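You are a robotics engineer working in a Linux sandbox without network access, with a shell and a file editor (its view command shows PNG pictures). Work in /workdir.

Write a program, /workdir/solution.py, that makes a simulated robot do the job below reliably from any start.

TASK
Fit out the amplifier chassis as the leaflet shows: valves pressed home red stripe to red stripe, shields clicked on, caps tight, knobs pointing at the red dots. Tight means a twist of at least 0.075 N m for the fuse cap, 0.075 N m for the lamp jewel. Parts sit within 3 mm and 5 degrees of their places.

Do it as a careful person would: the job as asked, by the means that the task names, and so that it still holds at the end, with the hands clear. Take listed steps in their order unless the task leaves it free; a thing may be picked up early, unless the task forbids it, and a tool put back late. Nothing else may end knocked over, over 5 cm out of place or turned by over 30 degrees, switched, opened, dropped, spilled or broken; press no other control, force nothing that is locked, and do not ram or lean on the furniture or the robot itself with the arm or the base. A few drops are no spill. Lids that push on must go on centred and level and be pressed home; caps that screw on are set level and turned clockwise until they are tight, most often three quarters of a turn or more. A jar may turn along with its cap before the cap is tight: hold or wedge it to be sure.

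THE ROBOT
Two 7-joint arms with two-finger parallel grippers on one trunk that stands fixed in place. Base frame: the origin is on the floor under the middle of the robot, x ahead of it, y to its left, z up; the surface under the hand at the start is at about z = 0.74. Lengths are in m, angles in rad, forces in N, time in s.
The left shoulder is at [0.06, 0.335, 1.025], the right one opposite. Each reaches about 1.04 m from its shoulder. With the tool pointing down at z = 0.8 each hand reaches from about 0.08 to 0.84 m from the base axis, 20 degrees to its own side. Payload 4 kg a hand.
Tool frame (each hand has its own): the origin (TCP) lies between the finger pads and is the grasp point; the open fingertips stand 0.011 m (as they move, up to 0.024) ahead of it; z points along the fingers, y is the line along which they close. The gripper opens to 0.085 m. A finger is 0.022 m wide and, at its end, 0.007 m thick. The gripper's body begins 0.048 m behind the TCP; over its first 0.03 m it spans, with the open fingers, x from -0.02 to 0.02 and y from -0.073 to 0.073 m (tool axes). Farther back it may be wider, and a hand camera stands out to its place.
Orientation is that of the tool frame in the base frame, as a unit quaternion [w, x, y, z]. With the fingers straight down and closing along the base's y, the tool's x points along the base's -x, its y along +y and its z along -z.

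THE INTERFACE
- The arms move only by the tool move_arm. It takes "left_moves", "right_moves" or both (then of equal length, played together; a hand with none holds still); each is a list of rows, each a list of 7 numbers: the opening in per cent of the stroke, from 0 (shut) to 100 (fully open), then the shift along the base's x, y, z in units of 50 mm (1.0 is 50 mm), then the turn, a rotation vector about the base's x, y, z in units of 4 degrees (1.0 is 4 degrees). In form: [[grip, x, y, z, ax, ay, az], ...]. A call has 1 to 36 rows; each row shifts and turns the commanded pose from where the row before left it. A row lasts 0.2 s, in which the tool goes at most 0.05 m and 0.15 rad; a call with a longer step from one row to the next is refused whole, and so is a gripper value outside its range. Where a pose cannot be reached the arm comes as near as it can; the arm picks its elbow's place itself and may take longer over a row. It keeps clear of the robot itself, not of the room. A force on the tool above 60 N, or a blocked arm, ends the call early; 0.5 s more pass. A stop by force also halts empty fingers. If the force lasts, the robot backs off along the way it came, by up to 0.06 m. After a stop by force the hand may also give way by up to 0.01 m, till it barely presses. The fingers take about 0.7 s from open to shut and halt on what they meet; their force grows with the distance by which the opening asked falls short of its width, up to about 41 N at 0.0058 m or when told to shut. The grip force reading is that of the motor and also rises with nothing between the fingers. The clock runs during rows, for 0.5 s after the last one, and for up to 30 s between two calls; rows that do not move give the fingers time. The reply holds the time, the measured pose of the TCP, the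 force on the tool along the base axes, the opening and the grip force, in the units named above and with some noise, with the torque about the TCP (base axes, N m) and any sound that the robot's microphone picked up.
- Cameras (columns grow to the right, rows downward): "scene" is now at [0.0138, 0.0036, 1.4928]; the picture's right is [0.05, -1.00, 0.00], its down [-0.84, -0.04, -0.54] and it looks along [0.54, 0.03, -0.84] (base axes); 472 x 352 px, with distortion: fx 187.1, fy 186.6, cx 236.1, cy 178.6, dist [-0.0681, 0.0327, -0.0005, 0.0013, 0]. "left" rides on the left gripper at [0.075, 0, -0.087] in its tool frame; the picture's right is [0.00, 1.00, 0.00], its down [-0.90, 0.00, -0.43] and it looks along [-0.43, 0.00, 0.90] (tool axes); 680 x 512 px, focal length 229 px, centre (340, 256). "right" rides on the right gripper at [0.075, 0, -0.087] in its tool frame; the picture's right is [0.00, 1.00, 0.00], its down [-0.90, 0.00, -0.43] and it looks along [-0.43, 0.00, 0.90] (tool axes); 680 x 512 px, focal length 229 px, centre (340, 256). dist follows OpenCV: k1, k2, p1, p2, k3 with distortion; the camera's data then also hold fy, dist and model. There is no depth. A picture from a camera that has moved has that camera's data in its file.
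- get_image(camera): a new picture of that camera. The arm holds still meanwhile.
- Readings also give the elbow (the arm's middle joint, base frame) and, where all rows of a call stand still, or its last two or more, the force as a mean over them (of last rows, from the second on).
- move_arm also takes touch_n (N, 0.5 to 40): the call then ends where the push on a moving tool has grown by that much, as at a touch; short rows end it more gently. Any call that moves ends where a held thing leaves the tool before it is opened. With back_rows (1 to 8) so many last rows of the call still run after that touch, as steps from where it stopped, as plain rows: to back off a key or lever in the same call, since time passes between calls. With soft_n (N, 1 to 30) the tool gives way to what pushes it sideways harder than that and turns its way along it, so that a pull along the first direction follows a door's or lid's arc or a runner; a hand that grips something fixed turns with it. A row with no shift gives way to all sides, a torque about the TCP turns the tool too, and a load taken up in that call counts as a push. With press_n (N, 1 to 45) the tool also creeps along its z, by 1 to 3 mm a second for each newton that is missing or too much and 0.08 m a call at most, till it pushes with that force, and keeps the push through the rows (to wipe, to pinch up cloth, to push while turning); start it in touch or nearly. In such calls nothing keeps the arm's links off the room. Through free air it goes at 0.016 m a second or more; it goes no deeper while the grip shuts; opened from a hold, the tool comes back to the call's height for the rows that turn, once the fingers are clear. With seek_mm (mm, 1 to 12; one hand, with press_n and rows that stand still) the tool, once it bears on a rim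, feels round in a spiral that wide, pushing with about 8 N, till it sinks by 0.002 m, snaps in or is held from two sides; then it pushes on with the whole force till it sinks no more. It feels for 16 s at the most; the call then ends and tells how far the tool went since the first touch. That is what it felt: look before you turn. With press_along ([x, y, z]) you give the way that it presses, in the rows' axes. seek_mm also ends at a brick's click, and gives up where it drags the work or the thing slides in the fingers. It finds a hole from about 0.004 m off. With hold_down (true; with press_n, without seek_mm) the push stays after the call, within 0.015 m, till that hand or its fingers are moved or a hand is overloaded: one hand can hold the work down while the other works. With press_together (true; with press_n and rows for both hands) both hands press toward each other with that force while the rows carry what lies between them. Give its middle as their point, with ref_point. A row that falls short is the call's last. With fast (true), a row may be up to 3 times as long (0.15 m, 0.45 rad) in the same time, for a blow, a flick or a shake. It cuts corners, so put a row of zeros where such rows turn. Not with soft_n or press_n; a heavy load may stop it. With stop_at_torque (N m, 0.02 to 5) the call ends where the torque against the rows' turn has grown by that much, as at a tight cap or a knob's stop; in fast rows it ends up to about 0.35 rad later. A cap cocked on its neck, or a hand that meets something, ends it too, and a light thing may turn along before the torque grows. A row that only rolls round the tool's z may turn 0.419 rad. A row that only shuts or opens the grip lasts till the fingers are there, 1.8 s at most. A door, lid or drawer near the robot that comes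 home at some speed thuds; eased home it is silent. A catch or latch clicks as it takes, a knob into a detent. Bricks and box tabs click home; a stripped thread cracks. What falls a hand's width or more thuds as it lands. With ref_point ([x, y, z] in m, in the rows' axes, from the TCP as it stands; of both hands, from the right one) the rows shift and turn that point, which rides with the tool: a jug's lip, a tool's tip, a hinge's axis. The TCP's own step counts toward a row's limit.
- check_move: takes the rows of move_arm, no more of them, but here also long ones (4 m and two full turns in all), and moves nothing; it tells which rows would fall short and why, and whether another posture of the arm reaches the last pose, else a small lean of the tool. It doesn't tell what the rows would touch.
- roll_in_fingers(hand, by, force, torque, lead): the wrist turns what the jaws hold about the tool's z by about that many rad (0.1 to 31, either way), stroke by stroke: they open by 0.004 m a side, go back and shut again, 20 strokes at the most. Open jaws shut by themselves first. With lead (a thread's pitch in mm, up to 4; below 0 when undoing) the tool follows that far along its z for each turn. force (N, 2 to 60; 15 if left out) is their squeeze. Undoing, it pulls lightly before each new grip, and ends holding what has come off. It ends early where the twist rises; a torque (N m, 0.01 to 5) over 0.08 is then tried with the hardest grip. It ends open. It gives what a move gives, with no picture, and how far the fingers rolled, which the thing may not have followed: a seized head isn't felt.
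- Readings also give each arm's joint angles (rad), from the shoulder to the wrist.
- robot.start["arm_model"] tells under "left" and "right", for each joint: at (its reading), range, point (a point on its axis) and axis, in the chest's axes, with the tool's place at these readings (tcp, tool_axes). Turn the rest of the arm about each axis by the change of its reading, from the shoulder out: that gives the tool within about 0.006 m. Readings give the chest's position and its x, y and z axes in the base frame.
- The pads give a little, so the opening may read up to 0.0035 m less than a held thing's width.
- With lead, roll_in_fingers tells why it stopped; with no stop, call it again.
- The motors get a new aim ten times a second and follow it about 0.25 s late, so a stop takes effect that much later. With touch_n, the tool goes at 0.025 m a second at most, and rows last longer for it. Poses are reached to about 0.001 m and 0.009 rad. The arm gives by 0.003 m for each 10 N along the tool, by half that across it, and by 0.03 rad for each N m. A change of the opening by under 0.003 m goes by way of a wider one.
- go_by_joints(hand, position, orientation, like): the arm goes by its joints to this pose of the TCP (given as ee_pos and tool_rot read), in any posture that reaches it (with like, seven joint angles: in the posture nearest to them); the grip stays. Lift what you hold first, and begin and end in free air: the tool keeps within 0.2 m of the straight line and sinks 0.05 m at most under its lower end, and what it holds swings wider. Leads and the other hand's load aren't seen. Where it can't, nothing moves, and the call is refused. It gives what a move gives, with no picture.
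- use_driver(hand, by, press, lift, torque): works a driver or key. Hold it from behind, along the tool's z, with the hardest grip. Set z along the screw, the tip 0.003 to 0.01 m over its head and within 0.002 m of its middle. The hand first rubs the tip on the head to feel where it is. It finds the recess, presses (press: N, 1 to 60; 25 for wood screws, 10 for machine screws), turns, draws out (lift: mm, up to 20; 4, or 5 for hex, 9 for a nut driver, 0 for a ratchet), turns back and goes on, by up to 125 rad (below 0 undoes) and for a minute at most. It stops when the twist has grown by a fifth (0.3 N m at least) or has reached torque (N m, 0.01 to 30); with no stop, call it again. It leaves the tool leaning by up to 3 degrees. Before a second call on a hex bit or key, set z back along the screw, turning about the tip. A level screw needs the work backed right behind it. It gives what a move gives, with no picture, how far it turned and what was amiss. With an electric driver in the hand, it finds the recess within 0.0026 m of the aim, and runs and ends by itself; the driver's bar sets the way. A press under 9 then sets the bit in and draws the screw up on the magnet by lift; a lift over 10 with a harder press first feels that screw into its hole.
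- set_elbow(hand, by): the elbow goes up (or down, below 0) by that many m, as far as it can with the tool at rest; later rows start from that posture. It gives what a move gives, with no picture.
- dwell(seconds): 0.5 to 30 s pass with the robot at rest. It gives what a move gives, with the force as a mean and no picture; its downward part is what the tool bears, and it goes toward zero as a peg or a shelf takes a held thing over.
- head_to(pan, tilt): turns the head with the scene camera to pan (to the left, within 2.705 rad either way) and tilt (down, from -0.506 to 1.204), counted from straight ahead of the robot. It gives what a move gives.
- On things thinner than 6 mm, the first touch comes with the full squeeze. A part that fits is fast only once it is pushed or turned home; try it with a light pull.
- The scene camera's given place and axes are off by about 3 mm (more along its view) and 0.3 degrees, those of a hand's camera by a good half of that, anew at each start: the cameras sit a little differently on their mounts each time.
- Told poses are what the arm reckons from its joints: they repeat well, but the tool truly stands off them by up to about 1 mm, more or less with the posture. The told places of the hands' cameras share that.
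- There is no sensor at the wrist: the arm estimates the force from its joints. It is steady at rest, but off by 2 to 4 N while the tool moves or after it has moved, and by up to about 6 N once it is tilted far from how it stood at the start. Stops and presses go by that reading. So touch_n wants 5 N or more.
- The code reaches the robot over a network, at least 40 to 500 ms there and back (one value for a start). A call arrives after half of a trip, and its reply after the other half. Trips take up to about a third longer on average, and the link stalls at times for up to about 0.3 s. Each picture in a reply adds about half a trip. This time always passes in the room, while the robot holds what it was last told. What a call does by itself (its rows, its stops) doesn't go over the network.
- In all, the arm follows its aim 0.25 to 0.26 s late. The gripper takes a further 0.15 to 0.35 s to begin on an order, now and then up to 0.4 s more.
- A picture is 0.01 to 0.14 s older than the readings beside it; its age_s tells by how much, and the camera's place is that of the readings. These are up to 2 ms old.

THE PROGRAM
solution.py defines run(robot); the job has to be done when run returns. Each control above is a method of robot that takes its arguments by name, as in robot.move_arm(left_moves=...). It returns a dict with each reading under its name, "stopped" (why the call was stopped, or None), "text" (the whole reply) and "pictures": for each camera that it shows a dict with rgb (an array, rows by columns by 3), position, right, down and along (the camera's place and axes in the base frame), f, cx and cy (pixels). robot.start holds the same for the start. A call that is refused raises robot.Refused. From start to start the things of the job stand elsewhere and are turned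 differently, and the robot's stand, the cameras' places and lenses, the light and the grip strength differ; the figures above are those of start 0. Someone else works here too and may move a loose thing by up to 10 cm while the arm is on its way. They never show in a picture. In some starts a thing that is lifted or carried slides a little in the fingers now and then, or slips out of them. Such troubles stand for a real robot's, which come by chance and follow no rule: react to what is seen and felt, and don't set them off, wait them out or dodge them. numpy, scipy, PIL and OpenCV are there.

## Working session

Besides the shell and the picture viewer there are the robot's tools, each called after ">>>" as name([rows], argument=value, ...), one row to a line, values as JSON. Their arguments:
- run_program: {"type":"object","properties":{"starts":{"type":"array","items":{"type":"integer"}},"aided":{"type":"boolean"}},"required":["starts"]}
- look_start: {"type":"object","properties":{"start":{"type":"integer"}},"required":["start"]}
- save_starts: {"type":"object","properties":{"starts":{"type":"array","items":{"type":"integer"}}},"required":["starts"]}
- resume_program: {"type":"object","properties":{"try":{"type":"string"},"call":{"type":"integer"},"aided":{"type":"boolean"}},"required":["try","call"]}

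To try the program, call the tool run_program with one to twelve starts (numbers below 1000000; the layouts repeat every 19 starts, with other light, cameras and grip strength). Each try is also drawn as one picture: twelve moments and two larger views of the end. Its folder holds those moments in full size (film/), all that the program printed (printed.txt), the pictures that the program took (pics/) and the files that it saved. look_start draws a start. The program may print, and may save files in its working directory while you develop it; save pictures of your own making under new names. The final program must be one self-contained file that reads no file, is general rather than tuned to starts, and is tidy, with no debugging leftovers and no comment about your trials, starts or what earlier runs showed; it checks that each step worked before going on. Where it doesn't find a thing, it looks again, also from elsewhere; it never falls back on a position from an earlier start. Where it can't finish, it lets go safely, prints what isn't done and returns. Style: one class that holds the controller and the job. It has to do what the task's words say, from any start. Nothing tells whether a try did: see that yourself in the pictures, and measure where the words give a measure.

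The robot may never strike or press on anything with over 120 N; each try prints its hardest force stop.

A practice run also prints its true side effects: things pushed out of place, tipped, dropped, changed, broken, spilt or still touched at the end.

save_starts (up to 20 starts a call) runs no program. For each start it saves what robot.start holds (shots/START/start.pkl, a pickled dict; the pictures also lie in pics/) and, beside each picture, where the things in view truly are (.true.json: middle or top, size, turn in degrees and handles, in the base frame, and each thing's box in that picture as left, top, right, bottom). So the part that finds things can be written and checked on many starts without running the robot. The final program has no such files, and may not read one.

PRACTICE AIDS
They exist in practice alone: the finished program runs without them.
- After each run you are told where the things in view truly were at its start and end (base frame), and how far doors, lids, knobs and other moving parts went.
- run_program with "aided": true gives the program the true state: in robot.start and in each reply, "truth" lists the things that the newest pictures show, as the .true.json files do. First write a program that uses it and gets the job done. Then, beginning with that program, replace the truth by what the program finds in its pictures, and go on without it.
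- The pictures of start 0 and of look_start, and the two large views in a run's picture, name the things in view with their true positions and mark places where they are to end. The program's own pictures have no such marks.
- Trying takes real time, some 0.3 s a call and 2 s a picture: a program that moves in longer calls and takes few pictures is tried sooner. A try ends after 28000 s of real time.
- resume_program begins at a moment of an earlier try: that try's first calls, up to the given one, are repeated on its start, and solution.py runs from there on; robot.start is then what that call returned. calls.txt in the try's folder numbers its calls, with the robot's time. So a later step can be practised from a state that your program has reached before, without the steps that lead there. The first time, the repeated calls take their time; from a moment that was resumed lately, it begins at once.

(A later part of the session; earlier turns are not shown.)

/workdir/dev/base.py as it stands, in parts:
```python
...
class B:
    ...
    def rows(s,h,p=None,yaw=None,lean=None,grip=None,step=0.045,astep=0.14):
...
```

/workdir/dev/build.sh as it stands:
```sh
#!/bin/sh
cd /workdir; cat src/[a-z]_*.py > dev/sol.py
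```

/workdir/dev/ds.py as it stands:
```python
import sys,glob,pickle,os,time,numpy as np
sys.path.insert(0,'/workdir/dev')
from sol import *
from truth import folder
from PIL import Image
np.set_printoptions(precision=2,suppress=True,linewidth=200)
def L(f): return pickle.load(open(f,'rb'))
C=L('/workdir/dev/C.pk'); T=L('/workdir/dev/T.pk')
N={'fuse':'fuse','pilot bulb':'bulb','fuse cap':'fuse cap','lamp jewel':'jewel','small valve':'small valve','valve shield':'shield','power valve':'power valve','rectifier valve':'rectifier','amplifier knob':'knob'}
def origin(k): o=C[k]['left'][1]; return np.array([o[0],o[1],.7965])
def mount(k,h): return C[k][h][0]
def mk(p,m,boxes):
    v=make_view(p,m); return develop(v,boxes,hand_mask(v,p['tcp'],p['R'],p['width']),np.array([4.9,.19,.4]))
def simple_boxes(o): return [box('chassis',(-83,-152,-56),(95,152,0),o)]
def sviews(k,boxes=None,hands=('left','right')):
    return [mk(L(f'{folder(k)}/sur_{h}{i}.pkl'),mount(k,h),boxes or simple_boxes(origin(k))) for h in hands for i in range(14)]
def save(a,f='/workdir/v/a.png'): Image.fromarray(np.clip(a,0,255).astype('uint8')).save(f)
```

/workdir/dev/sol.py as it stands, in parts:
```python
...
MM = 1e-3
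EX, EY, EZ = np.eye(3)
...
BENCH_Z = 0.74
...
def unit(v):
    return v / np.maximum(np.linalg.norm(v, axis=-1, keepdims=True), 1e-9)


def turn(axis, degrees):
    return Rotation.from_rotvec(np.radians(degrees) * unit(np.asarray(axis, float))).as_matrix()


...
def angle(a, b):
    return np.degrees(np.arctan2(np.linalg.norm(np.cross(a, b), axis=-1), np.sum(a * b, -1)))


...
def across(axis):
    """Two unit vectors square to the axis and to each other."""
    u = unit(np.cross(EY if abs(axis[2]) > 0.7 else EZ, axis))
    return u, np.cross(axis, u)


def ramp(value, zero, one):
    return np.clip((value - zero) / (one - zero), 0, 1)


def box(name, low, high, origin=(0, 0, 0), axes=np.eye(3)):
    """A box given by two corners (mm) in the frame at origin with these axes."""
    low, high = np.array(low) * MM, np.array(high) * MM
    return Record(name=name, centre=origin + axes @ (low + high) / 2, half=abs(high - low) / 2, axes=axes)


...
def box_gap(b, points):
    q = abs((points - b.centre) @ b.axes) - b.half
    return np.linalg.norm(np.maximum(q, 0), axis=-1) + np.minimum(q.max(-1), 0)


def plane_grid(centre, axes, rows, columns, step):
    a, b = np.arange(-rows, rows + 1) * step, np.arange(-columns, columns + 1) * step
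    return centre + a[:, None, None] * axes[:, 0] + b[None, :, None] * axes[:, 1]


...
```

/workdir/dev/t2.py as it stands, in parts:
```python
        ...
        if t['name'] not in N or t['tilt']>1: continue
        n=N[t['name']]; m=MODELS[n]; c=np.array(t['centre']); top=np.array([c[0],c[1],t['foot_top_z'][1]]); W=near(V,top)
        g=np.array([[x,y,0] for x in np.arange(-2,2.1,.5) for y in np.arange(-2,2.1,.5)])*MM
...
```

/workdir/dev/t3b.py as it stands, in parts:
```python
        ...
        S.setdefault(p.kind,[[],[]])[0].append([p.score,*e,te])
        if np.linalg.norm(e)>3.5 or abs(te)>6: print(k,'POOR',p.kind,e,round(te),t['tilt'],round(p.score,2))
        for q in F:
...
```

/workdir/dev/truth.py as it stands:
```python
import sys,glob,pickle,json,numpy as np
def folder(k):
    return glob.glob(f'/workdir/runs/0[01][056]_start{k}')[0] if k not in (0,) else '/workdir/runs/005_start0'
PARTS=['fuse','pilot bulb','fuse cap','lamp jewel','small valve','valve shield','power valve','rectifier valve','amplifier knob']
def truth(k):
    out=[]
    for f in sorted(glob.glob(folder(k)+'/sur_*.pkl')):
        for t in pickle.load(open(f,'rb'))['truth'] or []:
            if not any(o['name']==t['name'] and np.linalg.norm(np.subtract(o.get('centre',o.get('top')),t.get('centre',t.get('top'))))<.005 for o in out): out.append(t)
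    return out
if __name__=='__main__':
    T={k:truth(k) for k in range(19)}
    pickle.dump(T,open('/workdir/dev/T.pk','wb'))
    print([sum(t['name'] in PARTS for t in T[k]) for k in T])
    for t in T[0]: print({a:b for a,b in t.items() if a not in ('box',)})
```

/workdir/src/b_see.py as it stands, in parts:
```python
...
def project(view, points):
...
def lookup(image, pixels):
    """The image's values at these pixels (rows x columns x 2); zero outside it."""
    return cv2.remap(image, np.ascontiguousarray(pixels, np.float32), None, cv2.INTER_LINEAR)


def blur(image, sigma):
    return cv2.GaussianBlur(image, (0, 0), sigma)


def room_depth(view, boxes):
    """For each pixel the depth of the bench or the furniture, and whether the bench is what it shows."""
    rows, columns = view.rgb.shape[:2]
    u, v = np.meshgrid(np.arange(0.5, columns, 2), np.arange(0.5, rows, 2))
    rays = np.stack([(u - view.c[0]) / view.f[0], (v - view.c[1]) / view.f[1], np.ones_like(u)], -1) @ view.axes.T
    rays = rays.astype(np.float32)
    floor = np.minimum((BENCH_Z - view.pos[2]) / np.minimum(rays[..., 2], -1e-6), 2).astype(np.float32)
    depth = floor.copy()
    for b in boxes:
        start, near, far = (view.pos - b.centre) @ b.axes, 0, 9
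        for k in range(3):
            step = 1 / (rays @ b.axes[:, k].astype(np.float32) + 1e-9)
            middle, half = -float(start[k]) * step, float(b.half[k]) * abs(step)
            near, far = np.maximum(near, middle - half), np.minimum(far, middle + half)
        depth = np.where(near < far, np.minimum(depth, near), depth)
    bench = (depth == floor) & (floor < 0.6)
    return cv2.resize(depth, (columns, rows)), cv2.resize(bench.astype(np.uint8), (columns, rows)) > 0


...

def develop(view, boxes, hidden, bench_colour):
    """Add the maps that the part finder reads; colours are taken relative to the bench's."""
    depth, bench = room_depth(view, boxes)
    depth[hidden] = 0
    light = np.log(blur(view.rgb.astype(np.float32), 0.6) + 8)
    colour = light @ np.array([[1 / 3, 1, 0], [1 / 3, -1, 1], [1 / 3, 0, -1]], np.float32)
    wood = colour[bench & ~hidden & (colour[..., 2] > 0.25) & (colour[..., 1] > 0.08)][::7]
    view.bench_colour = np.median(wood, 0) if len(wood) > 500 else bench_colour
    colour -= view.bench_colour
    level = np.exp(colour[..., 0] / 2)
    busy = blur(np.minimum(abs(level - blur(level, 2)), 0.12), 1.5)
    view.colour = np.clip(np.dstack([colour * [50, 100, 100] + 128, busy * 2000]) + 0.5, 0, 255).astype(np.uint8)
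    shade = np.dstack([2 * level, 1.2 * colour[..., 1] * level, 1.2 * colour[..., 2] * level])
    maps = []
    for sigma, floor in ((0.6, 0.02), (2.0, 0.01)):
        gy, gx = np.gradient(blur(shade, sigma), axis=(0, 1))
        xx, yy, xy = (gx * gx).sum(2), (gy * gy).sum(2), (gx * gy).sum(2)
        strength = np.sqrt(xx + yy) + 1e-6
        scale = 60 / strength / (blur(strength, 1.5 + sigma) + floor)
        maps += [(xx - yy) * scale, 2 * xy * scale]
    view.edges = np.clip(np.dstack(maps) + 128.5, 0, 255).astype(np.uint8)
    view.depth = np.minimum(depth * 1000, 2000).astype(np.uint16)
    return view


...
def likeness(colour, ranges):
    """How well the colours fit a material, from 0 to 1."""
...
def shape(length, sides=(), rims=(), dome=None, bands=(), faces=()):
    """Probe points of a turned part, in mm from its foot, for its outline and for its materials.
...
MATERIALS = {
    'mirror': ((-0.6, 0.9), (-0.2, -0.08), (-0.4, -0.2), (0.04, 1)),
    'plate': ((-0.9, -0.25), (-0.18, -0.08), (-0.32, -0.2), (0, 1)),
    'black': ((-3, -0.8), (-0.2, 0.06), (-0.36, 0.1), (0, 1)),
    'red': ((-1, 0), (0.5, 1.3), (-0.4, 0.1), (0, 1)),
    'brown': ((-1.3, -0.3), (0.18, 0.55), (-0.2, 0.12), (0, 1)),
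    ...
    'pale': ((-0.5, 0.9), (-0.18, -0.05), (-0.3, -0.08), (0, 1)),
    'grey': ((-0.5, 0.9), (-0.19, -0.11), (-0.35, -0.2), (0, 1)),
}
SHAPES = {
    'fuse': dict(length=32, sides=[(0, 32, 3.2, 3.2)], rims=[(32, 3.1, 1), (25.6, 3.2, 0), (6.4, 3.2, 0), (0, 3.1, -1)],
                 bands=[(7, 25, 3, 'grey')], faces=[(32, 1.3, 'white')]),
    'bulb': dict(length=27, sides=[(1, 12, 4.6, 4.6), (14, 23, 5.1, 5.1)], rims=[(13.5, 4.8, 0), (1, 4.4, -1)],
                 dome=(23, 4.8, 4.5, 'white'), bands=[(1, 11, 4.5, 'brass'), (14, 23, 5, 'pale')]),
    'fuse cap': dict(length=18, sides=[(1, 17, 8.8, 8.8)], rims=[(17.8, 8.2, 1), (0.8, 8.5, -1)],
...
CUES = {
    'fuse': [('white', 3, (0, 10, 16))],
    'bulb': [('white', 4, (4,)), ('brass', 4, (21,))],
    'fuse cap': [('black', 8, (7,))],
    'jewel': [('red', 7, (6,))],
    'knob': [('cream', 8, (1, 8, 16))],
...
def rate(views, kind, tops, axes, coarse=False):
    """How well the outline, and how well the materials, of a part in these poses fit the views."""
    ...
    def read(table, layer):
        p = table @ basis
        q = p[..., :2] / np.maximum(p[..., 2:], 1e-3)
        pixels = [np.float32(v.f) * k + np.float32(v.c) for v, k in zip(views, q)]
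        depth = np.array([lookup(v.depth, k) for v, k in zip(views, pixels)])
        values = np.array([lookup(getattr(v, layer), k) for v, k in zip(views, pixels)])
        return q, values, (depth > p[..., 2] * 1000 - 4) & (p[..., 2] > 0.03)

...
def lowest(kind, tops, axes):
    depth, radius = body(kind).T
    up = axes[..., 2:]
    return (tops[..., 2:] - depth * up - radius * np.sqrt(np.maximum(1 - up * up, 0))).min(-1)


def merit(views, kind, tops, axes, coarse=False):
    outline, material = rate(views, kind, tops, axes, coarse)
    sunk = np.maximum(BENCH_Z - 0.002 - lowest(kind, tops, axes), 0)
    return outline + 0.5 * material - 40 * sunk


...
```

View /workdir/v/a.png

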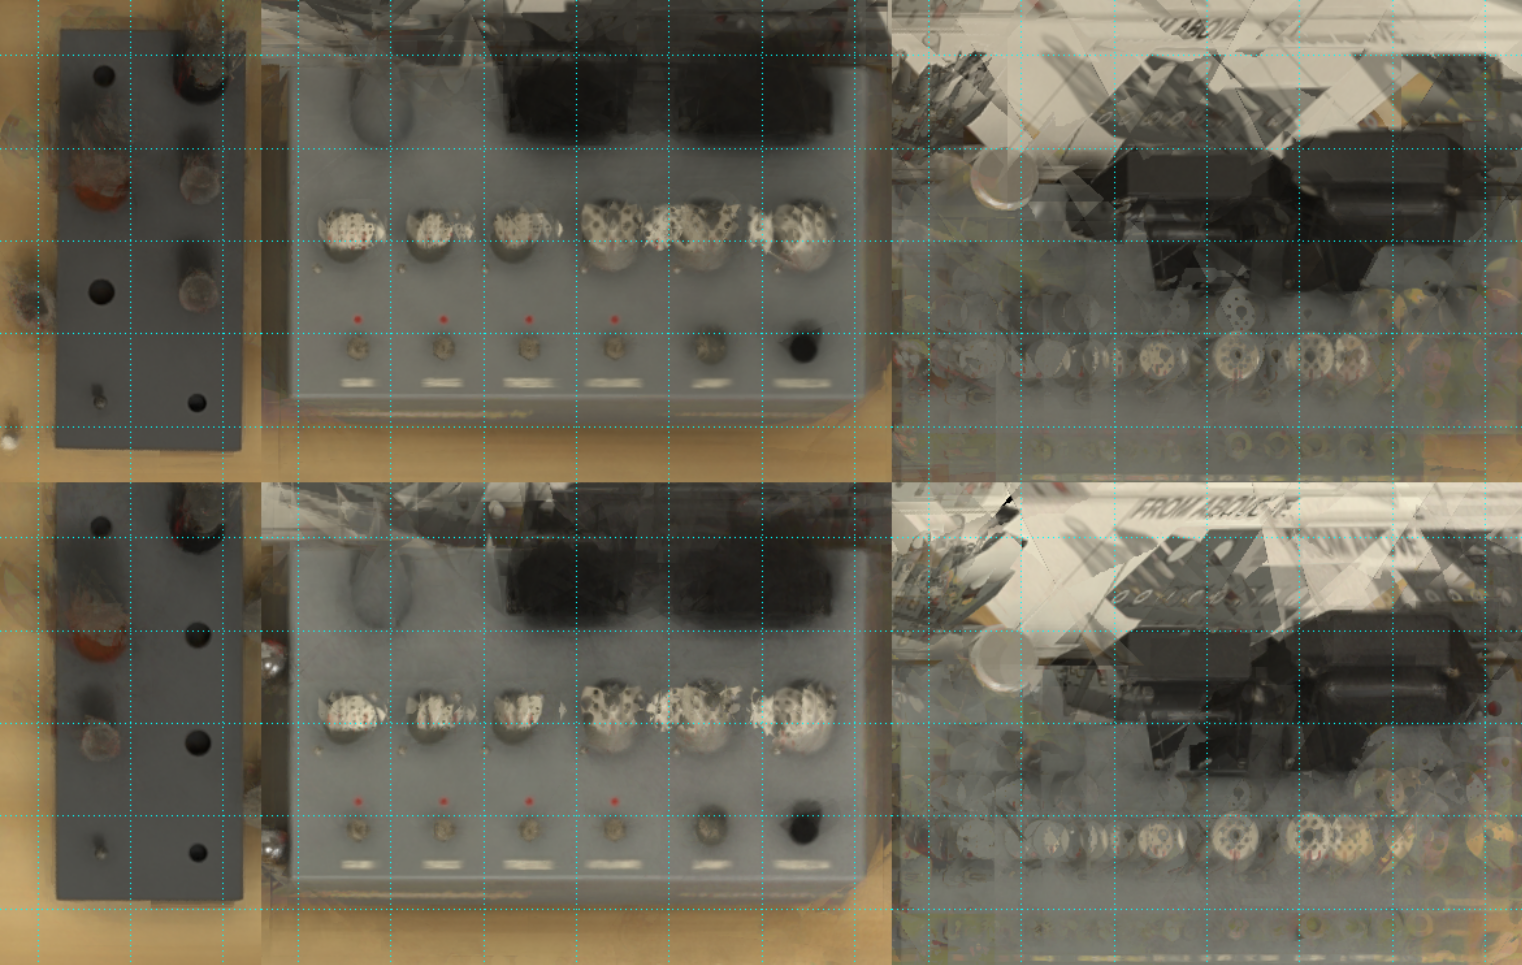

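```bash
cd /workdir; python3 - <<'E'
s=open('src/b_see.py').read()
s=s.replace('''def develop(view, boxes, hidden, bench_colour):
    """Add the maps that the part finder reads; colours are taken relative to the bench's."""
    depth, bench = room_depth(view, boxes)
    depth[hidden] = 0
''','''def develop(view, boxes, hidden, bench_colour):
    """Add the maps that the part finder reads; colours are taken relative to the bench's."""
    view.hidden = hidden
    bench = set_depth(view, boxes)
''')
s=s.replace('''    view.depth = np.minimum(depth * 1000, 2000).astype(np.uint16)
''','')
s=s.replace('''def room_depth(view, boxes):
    """For each pixel the depth of the bench or the furniture, and whether the bench is what it shows."""''','''def set_depth(view, boxes):
    """Note for each pixel how far (mm) it can see among these boxes; returns where it looks at the bench."""''')
s=s.replace('''    for b in boxes:
        start, near, far''','''    for b in (b for b in boxes if b.name != 'fitting'):
        start, near, far''')
s=s.replace('''    bench = (depth == floor) & (floor < 0.6)
    return cv2.resize(depth, (columns, rows)), cv2.resize(bench.astype(np.uint8), (columns, rows)) > 0
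''','''    view.depth = (cv2.resize(depth, (columns, rows)) * 1000 * ~view.hidden).astype(np.uint16)
    return (cv2.resize(np.uint8((depth == floor) & (floor < 0.6)), (columns, rows)) > 0) & ~view.hidden
''')
s=s.replace("colour[bench & ~hidden & ","colour[bench & ")
s=s.replace("""    'grey': (""","""    'bench': ((-1.2, 0.6), (-0.04, 0.06), (-0.07, 0.12), (0, 0.03)),
    'rack': ((-1.2, -0.4), (-0.2, -0.13), (-0.37, -0.25), (0, 1)),
    'grey': (""")
i=s.index("def merit("); 
s=s[:i]+'''def balls(kind, tops, axes):
    """Centres and radii of balls that fill the part."""
    spec = SHAPES[kind]
    length = spec['length']
    first = min(spec['sides'][0][0], length / 4)
    radius = min(max(side[2] for side in spec['sides']), length / 2)
    depths = np.linspace(radius, length - max(first, 0) - radius, int(1.5 * length / radius))
    return tops[..., None, :] - depths[:, None] * MM * axes[..., None, :], radius * MM


def merit(views, kind, tops, axes, solids=None, coarse=False):
    """The fit to the views, less a penalty for being sunk into the bench or the solids."""
    outline, material = rate(views, kind, tops, axes, coarse)
    sunk = np.maximum(BENCH_Z - 0.002 - lowest(kind, tops, axes), 0)
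    centres, radius = balls(kind, tops, axes)
    for b in solids or ():
        into = np.maximum(radius - 0.003 - box_gap(b, centres).min(-1), 0)
        sunk += into * (axes[:, 2] < 0.99) if b.name == 'rack' else into
    return outline + 0.5 * material - 60 * sunk


def polish(views, part, solids=None, free_axis=True, steps=(3, 1.5, 0.8, 0.4, 0.2)):
    """Move the part to where it fits the views best."""
    half = SHAPES[part.kind]['length'] * MM / 2
    middle, axis = part.top - half * part.axis, part.axis
    solids = [b for b in solids or () if box_gap(b, middle) < half + 0.02]
    for step in steps:
        for _ in range(6):
            u, v = across(axis)
            moves = [(np.zeros(3), axis)] + [(s * step * MM * d, axis) for d in (u, v, axis) for s in (-1, 1)]
            if free_axis:
                lever = step * MM / 2 / max(half, 0.012)
                moves += [(s * lever * half * end * d, unit(axis + s * lever * d))
                          for d in (u, v) for s in (-1, 1) for end in (-1, 1)]
            middles, axes = middle + np.array([m[0] for m in moves]), np.array([m[1] for m in moves])
            score = merit(views, part.kind, middles + half * axes, axes, solids, coarse=step > 2)
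            best = score.argmax()
            middle, axis = middles[best], axes[best]
            if best == 0:
                break
    return Record(kind=part.kind, top=middle + half * axis, axis=axis, score=score[best])


def settle(views, part, solids):
    """Fit the part as standing, as lying and as leaning freely; the first two are given the benefit of the doubt."""
    half = SHAPES[part.kind]['length'] * MM / 2
    free = polish(views, part, solids)
    fits = [free]
    if abs(free.axis[2]) > 0.7:
        axis = EZ * np.sign(free.axis[2])
        fits.append(polish(views, Record(kind=part.kind, top=free.top, axis=axis), solids, False))
        fits[-1].score += 0.05 if axis[2] > 0 else 0
    elif abs(free.axis[2]) < 0.6:
        axis = unit(free.axis * [1, 1, 0])
        fits.append(polish(views, Record(kind=part.kind, top=free.top + half * (axis - free.axis), axis=axis), solids))
    return max(fits, key=lambda p: p.score)


def best_views(views, point, count):
    """The nearest views that show the point."""
    shown = [v for v in views
             if lookup(v.depth, project(v, point[None, None]))[0, 0] * MM > (point - v.pos) @ v.axes[:, 2] - 0.01 > 0]
    return sorted(shown, key=lambda v: np.linalg.norm(v.pos - point))[:count]


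def shares(views, materials, low, high, step):
    """For each cell (z, x, y) of a grid and each material: the share of the views that show it there."""
    xs, ys, zs = (np.arange(a, b + step / 2, step, dtype=np.float32) for a, b in zip(low, high))
    total = np.zeros((len(zs), len(xs), len(ys), len(materials)), np.float32)
    amount = np.full(total.shape[:3], 0.5, np.float32)
    for v in views:
        maps = np.dstack([cv2.convertScaleAbs(blur(likeness(v.colour, MATERIALS[m]), 1), alpha=255) for m in materials])
        rot, f, c = np.float32(v.axes), np.float32(v.f), np.float32(v.c)
        flat = xs[:, None, None] * rot[0] + ys[:, None] * rot[1] - np.float32(v.pos @ v.axes)
        for k, z in enumerate(zs):
            p = flat + z * rot[2]
            pixels = p[..., :2] / np.maximum(p[..., 2:], 1e-3) * f + c
            weight = (lookup(v.depth, pixels) > p[..., 2] * 1000 - 3) * ramp(p[..., 2], 0.45, 0.25) * (p[..., 2] > 0.04)
            total[k] += lookup(maps, pixels).reshape(total.shape[1:]) * weight[..., None]
            amount[k] += weight
    total /= 255 * amount[..., None]
    return total, amount


def cue_points(views, cues, solids, low, high, count):
    """For each (material, size): the free places between low and high where the views agree on such a blob."""
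    step = 0.003
    materials = sorted({m for m, _ in cues})
    share, _ = shares(views, materials, low, high, step)
    found = {}
    for material, size in cues:
        sigma = size * MM / step
        blob = np.array([blur(s, 0.5 * sigma) - 0.8 * blur(s, 1.4 * sigma) for s in share[..., materials.index(material)]])
        k, i, j = np.nonzero((blob > 0.06) & (blob == maximum_filter(blob, (5, 2 * int(sigma) + 1, 2 * int(sigma) + 1))))
        points = (low + np.column_stack([i, j, k]) * step)[np.argsort(-blob[k, i, j])]
        for b in solids:
            points = points[box_gap(b, points) > (0.002 if b.name != 'rack' else -0.002)]
        found[material, size] = points[:count]
    return found


DIRECTIONS = np.array([EZ, -EZ] + [turn(EZ, a) @ turn(EY, tilt) @ EZ
                                   for tilt, n in ((20, 8), (40, 14), (65, 20), (90, 24)) for a in np.arange(n) * 360 / n])


def find_parts(views, kinds, solids, low, high, count=12):
    """Every pose of these kinds that the views support between low and high, the best first."""
    cues = cue_points(views, {c[:2] for kind in kinds for c in CUES[kind]}, solids, np.array(low), high, 2 * count)
    found = []
    for kind in kinds:
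        guesses = []
        for material, size, depths in CUES[kind]:
            axes = np.tile(DIRECTIONS, (len(depths), 1))
            for point in cues[material, size]:
                near = best_views(views, point, 7)
                tops = point + axes * np.repeat(depths, len(DIRECTIONS))[:, None] * MM
                sunk = np.maximum(BENCH_Z - lowest(kind, tops, axes), 0)
                tops[:, 2] += sunk
                able = np.flatnonzero(sunk < 0.012)
                if len(near) < 2 or not len(able):
                    continue
                score = merit(near[:5], kind, tops[able], axes[able], [b for b in solids if box_gap(b, point) < 0.1], True)
                for group in (abs(axes[able, 2]) > 0.99, abs(axes[able, 2]) < 0.99):
                    k = np.where(group, score, -9).argmax()
                    if group[k] and score[k] > 0.3:
                        guesses.append((score[k], near, Record(kind=kind, top=tops[able[k]], axis=axes[able[k]])))
        fits = []
        for _, near, guess in sorted(guesses, key=lambda g: -g[0])[:2 * count]:
            fit = polish(near, guess, solids, abs(guess.axis[2]) < 0.99, (3, 1.5))
            fits.append((fit, near))
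        kept = []
        for fit, near in sorted(fits, key=lambda f: -f[0].score):
            if len(kept) < count and fit.score > 0.5 and not any(
                    np.linalg.norm(fit.top - p.top) < 0.006 and angle(fit.axis, p.axis) < 25 for p in kept):
                kept.append(settle(near, fit, solids))
        found += kept
    return sorted(found, key=lambda p: -p.score)

'''
open('src/b_see.py','w').write(s)
E
cat > src/c_room.py <<'E'

# ---------------------------------------------------------------- the workplace

# Places on the chassis, in mm from the middle of its top under the row of sockets.
NOVAL = [(0, y, 12) for y in (125, 80, 35)]
OCTAL = [(0, y, 15) for y in (-18, -68, -122)]
DOTS = [(-42.5, y, 0) for y in (118, 72, 26, -20)]
SHAFTS = [(-58, y, 0) for _, y, _ in DOTS]
LAMP_HOLDER, FUSE_HOLDER = (-58, -72, 11), (-58, -122, 18)
CHASSIS_HEIGHT = 0.0565
RACK_SIZE = (226, 100, 20)


def furniture(origin, axes, leaflet, rack):
    """What stands round the chassis; leaflet gives the left and right edges (mm) of the one behind it."""
    floor = origin - EZ * CHASSIS_HEIGHT
    boxes = [box('chassis', (-85, -155, -57), (95, 155, 0), origin, axes),
             box('transformer', (47, 89, 0), (83, 125, 55), origin, axes),
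             box('transformer', (50, -32, 0), (100, 40, 52), origin, axes),
             box('transformer', (50, -140, 0), (105, -52, 56), origin, axes),
             box('pedals', (14, 364, 0), (146, 900, 12), floor, axes),
             box('pedals', (8, 380, 0), (150, 900, 48), floor, axes),
             box('pedals', (45, 400, 0), (135, 900, 66), floor, axes),
             box('ukulele', (-35, -900, 0), (85, -445, 55), floor, axes),
             box('wall', (330, -1500, 0), (400, 1500, 1200), floor, axes),
             box('shelf', (105, -1500, 580), (330, 60, 1000), floor, axes),
             box('shelf', (200, -95, 410), (330, -45, 600), floor, axes)]
    for x, left, right in ((122, *leaflet), (200, 900, 370), (132, -390, -900)):
        boxes.append(box('leaflet', (0, right, 0), (25, left, 305), floor + axes @ EX * x * MM, axes @ turn(EY, 28)))
        boxes.append(box('leaflet', (x + 10, right, 0), (330, left, 6), floor, axes))
    for places, radius in ((NOVAL, 11), (OCTAL, 14), ([LAMP_HOLDER, FUSE_HOLDER], 7), (SHAFTS, 3)):
        boxes += [box('fitting', (x - radius, y - radius, 0), (x + radius, y + radius, z or 12), origin, axes)
                  for x, y, z in places]
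    return boxes + ([rack] if rack else [])


def find_rack(views, origin):
    """The rack as a box, by its dark grey top with the bench around it; None where the views show none."""
    step, (length, width, height) = 0.002, RACK_SIZE
    low = np.array([origin[0] - 0.32, origin[1] - 0.5, BENCH_Z + height * MM])
    share, _ = shares(views, ['rack', 'bench'], low, low + [0.66, 1.0, 0], step)
    picture = share[0, ..., 0] - share[0, ..., 1]
    cells, best = plane_grid(np.zeros(3), np.eye(3), 70, 70, step / MM), (0.45, None, None)
    for yaw in np.arange(-90, 90, 1.5):
        q = abs(cells @ turn(EZ, yaw))
        outside = np.maximum(q[..., 0] - length / 2, q[..., 1] - width / 2)
        inside, border = ramp(outside, 1, -1) * (outside > -14), ramp(outside, -1, 1) * (outside < 10)
        fit = cv2.matchTemplate(picture, np.float32(inside / inside.sum() - border / border.sum()), cv2.TM_CCORR)
        if fit.max() > best[0]:
            best = fit.max(), np.unravel_index(fit.argmax(), fit.shape), yaw
    if best[1] is None:
        return None
    centre = low + np.array([best[1][0] + 70, best[1][1] + 70, 0]) * step
    return box('rack', (-length / 2, -width / 2, -height), (length / 2, width / 2, 0), centre, turn(EZ, best[2]))


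def bench_seen(views, points):
    """Whether at least two views show bare bench at each of these points."""
    votes = 0
    for v in views:
        pixels, depth = project(v, points), (points - v.pos) @ v.axes[:, 2]
        votes += ((likeness(lookup(v.colour, pixels), MATERIALS['bench']) > 0.6)
                  & (lookup(v.depth, pixels) > 0) & (depth > 0.04) & (depth < 0.45))
    return votes >= 2


def find_leaflet_edge(views, origin, axes, side):
    """How far (mm) the leaflet behind the chassis reaches to this side, by where the bare bench begins."""
    floor = origin - EZ * CHASSIS_HEIGHT + axes @ [0.2, side * 0.22, 0]
    bare = bench_seen(views, plane_grid(floor, axes * [1, side, 1], 25, 65, 0.002)).mean(0)
    edges = np.arange(15, 116)
    return side * (220 + 2 * (edges[np.argmax([bare[k:k + 15].mean() - 2 * bare[k - 15:k].mean() for k in edges])] - 65))

E
dev/build.sh
cat > dev/t3.py <<'E'
from ds import *
def mid(p): return p.top-p.axis*SHAPES[p.kind]['length']*MM/2
I3=np.eye(3)
def scene(k):
    o=origin(k); V=sviews(k,furniture(o,I3,(100,-100),None))
    leaf=[find_leaflet_edge(V[14*i:14*i+14],o,I3,g) for i,g in enumerate((1,-1))]; rack=find_rack(V[:14],o)
    B=furniture(o,I3,leaf,rack)
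    for v in V: set_depth(v,B)
    return o,V,B,leaf,rack
def run1(k):
    t0=time.time(); o,V,B,leaf,rack=scene(k); F=[]; t1=time.time()
    for i,g in enumerate((1,-1)):
        ys=sorted((o[1]-g*.01,o[1]+g*.4))
        F+=find_parts(V[14*i:14*i+14],list(SHAPES),B,(o[0]-.22,ys[0],.743),(o[0]+.3,ys[1],.845),8)
    print(k,leaf,(rack.centre-o)[:2]*1000,np.round(np.degrees(np.arctan2(rack.axes[1,0],rack.axes[0,0]))),round(t1-t0,1),round(time.time()-t1,1))
    return F
if __name__=='__main__':
    from multiprocessing import Pool
    ks=eval(sys.argv[1]); R=dict(zip(ks,Pool(2).map(run1,ks))); pickle.dump(R,open('/workdir/v/found.pk','wb'))
E
sed -i 's/>3.5 or abs(te)>6/>4.5 or abs(te)>8/' dev/t3b.py
time python3 dev/t3.py "range(19)"; python3 dev/t3b.py
```

```text
3 [np.int64(208), np.int64(-212)] [-38. 234.] 0.0 2.6 7.0
4 [np.int64(216), np.int64(-204)] [-28. 248.] -2.0 2.4 6.8
5 [np.int64(214), np.int64(-206)] [-36. 232.] 2.0 2.3 6.6
9 [np.int64(194), np.int64(-226)] [-42. 258.] -7.0 2.1 6.0
10 [np.int64(290), np.int64(-132)] [ -2. 240.] 0.0 2.1 6.2
11 [np.int64(210), np.int64(-212)] [-54. 256.] -4.0 2.1 6.4
15 [np.int64(224), np.int64(-198)] [-20. 240.] -2.0 2.2 6.4
16 [np.int64(210), np.int64(-212)] [-34. 238.] 0.0 2.2 6.3
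17 [np.int64(198), np.int64(-224)] [ -4. 240.] 0.0 2.2 6.5
0 [np.int64(214), np.int64(-208)] [-70. 252.] -6.0 2.4 6.3
1 [np.int64(208), np.int64(-212)] [-18. 238.] -6.0 2.2 6.3
2 [np.int64(208), np.int64(-210)] [ -2. 240.] 0.0 2.2 6.3
6 [np.int64(210), np.int64(-210)] [-26. 224.] 2.0 2.1 6.2
7 [np.int64(204), np.int64(-218)] [-38. 230.] -2.0 2.1 6.5
8 [np.int64(210), np.int64(-212)] [ -4. 240.] 0.0 2.2 6.5
12 [np.int64(206), np.int64(-214)] [ -2. 240.] 0.0 2.2 6.5
13 [np.int64(226), np.int64(-194)] [-48. 240.] 2.0 2.2 6.4
14 [np.int64(218), np.int64(-206)] [ -2. 240.] 0.0 2.1 6.5
18 [np.int64(210), np.int64(-212)] [ -8. 246.] 3.0 2.2 6.5
0 POOR fuse cap [ 0.15 -0.09 -0.99] 176 0 1.42
1 MISS small valve [-97.26 156.92 -46.5 ] 90
1 POOR power valve [ 0.39 -1.16  5.22] 0 0 1.27
1 POOR power valve [ 0.64 -0.52  4.7 ] 0 0 1.2
2 POOR bulb [-0.02 -0.59  4.04] -13 88 1.48
2 POOR power valve [ 1.09 -0.43  4.41] 0 0 1.43
3 POOR fuse [-2.01 -0.91 -1.86] 8 0 1.63
3 POOR bulb [-0.09 -0.55 -0.07] -9 88 1.3
3 POOR shield [0.8  0.13 4.65] 0 0 1.41
3 POOR shield [0.5  0.19 4.51] 0 0 1.42
3 RIVAL rectifier 0.87 small valve 0.94
3 RIVAL rectifier 0.87 small valve 0.91
3 POOR knob [-0.28  0.59  4.48] 0 0 1.64
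3 POOR knob [0.58 0.66 4.61] 0 0 1.53
3 POOR knob [-0.45  0.91  4.84] 0 0 1.59
4 POOR small valve [-0.37 -1.49 -4.42] 0 0 1.02
6 POOR fuse [-0.82 -2.18  1.59] 8 0 1.45
7 POOR bulb [0.65 0.16 1.31] -16 88 1.11
7 POOR jewel [ 1.5  -0.39  1.96] 32 0 1.4
7 RIVAL rectifier 0.95 shield 0.85
8 MISS small valve [ 27.  215.1 -14.5] 0
8 POOR small valve [ 1.44 -3.07  3.16] -1 90 0.78
9 POOR small valve [ 0.25  0.48 -6.1 ] 0 0 0.99
9 RIVAL rectifier 0.89 shield 0.81
10 POOR fuse [-0.92 -0.68  1.49] 8 0 1.56
10 POOR fuse cap [ 0.74 -0.23 -0.1 ] 177 0 1.57
11 POOR small valve [ 1.39 -0.22  2.73] -12 69 0.9
11 RIVAL small valve 0.9 fuse 0.81
12 POOR fuse [-2.76 -0.17  0.69] 8 0 1.57
13 POOR fuse cap [ 0.51  0.83 -0.61] 177 0 1.43
13 POOR small valve [-1.44  1.57  5.29] -24 90 0.91
13 POOR bulb [0.79 0.88 1.64] -15 88 1.57
17 POOR fuse [-1.42 -0.46  0.75] 8 0 1.58
17 POOR fuse cap [ 0.26  0.21 -0.87] 175 0 1.45
17 POOR small valve [ 1.2   3.66 -3.69] -3 26 0.89
fuse 19 score [1.36 1.45 1.56] err [-1.1  -0.63  1.2   5.81] [0.99 0.85 1.12 3.08]
     false 1.32 2 249 373 -49 89 | 1.24 10 131 -1 19 58 | 1.24 8 245 372 -50 89 | 1.21 10 130 -14 21 57 |
bulb 19 score [1.11 1.3  1.39] err [-0.06 -0.22  1.6  -2.84] [0.65 0.66 1.16 5.63]
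     false 1.12 6 134 -98 42 58 | 1.07 14 -148 -394 -49 65 | 1.06 1 -148 -394 -49 65 | 1.05 17 -147 -395 -49 64 |
fuse cap 19 score [1.42 1.42 1.49] err [-0.03  0.04 -0.01 37.11] [ 0.72  0.5   0.95 71.87]
     false 1.68 3 -66 260 -49 7 | 1.67 5 -64 257 -49 8 | 1.66 15 -47 266 -49 8 | 1.64 11 -80 284 -49 8 |
jewel 19 score [1.29 1.38 1.43] err [-0.08 -0.13  1.22  1.69] [0.73 0.64 0.99 7.19]
     false
small valve 55 score [0.78 0.99 1.08] err [ 0.27  0.21 -0.66 -0.91] [0.84 1.11 2.1  3.71]
     false 0.96 5 125 -13 25 78 | 0.95 8 186 200 -43 90 | 0.95 5 148 -133 10 87 | 0.94 12 188 198 -43 90 |
shield 57 score [1.3  1.37 1.47] err [ 0.04 -0.01  0.8   0.  ] [0.56 0.51 1.02 0.  ]
     false 1.26 11 259 395 -29 65 | 1.17 15 260 396 -29 66 | 1.16 7 261 395 -28 63 | 1.15 9 192 -213 -40 90 |
power valve 38 score [1.06 1.13 1.25] err [ 0.3   0.02  2.05 -0.04] [0.87 0.73 1.12 0.26]
     false 1.38 2 -230 118 53 73 | 1.3 2 -229 41 58 73 | 1.23 8 -232 -25 45 74 | 1.21 2 -228 54 62 73 |
rectifier 19 score [0.87 0.9  1.02] err [ 0.21 -0.17  0.68 -0.5 ] [0.87 0.7  1.84 1.51]
     false 1.0 18 -231 -62 24 75 | 0.79 11 141 -54 26 82 | 0.76 7 131 37 15 42 | 0.73 18 129 109 29 87 |
knob 66 score [1.38 1.45 1.56] err [-0.35 -0.13  0.88  0.62] [0.69 0.56 0.98 1.57]
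     false 1.68 17 -105 -272 -48 0 | 1.61 4 -173 -264 -48 0 | 1.6 6 -95 -230 -48 0 | 1.6 5 60 -307 -48 0 |
real	1m26.258s
user	2m43.259s
sys	0m0.664s
```

```bash
cd /workdir; cat > dev/t5.py <<'E'
from t3 import *
R=L('/workdir/v/found.pk'); rows=[]
for k,name in ((5,'rectifier valve'),(16,'rectifier valve'),(5,'power valve'),(10,'small valve'),(13,'small valve'),(13,'pilot bulb')):
    o,V,B,_,_=scene(k); t=[t for t in T[k] if t['name']==name and t['tilt']>60][0]; c=np.array(t['centre']); n=N[name]
    p=max([p for p in R[k] if p.kind==n and np.linalg.norm(mid(p)-c)<.01],key=lambda p:p.score); a=unit(p.axis*[1,1,0]); Ln=SHAPES[n]['length']
    W=best_views(V,c,12); W.sort(key=lambda v:abs(unit(v.pos-c)@a)+np.linalg.norm(v.pos-c)*2); row=[]; res=Ln*1.2/380
    for v in W[:4]:
        e=unit(np.cross(a,v.pos-c)); X=plane_grid(c,np.stack([e,a,EZ],1),100,190,res*MM)
        im=cv2.remap(v.rgb,np.float32(project(v,X)),None,cv2.INTER_CUBIC)
        for s in range(0,Ln+1,10 if Ln>30 else 5): j=int(190+(s-Ln/2)/res); im[:12,j]=255; im[-12:,j]=255; cv2.putText(im,str(s),(j+2,22),0,.35,(255,255,255))
        for r in (-15,-10,-5,0,5,10,15):
            i=int(100+r/res)
            if 0<=i<201: im[i,:10]=255; im[i,-10:]=255
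        row.append(im)
    rows.append(np.hstack(row)); print(k,name,t['centre'][2],t['tilt'],t['foot_top_z'])
save(np.vstack(rows))
E
python3 dev/t5.py
```

```text
5 rectifier valve 0.757 91 [0.732, 0.783]
16 rectifier valve 0.757 91 [0.732, 0.783]
5 power valve 0.755 93 [0.735, 0.775]
10 small valve 0.75 90 [0.736, 0.765]
13 small valve 0.75 90 [0.736, 0.765]
13 pilot bulb 0.745 88 [0.738, 0.751]
```

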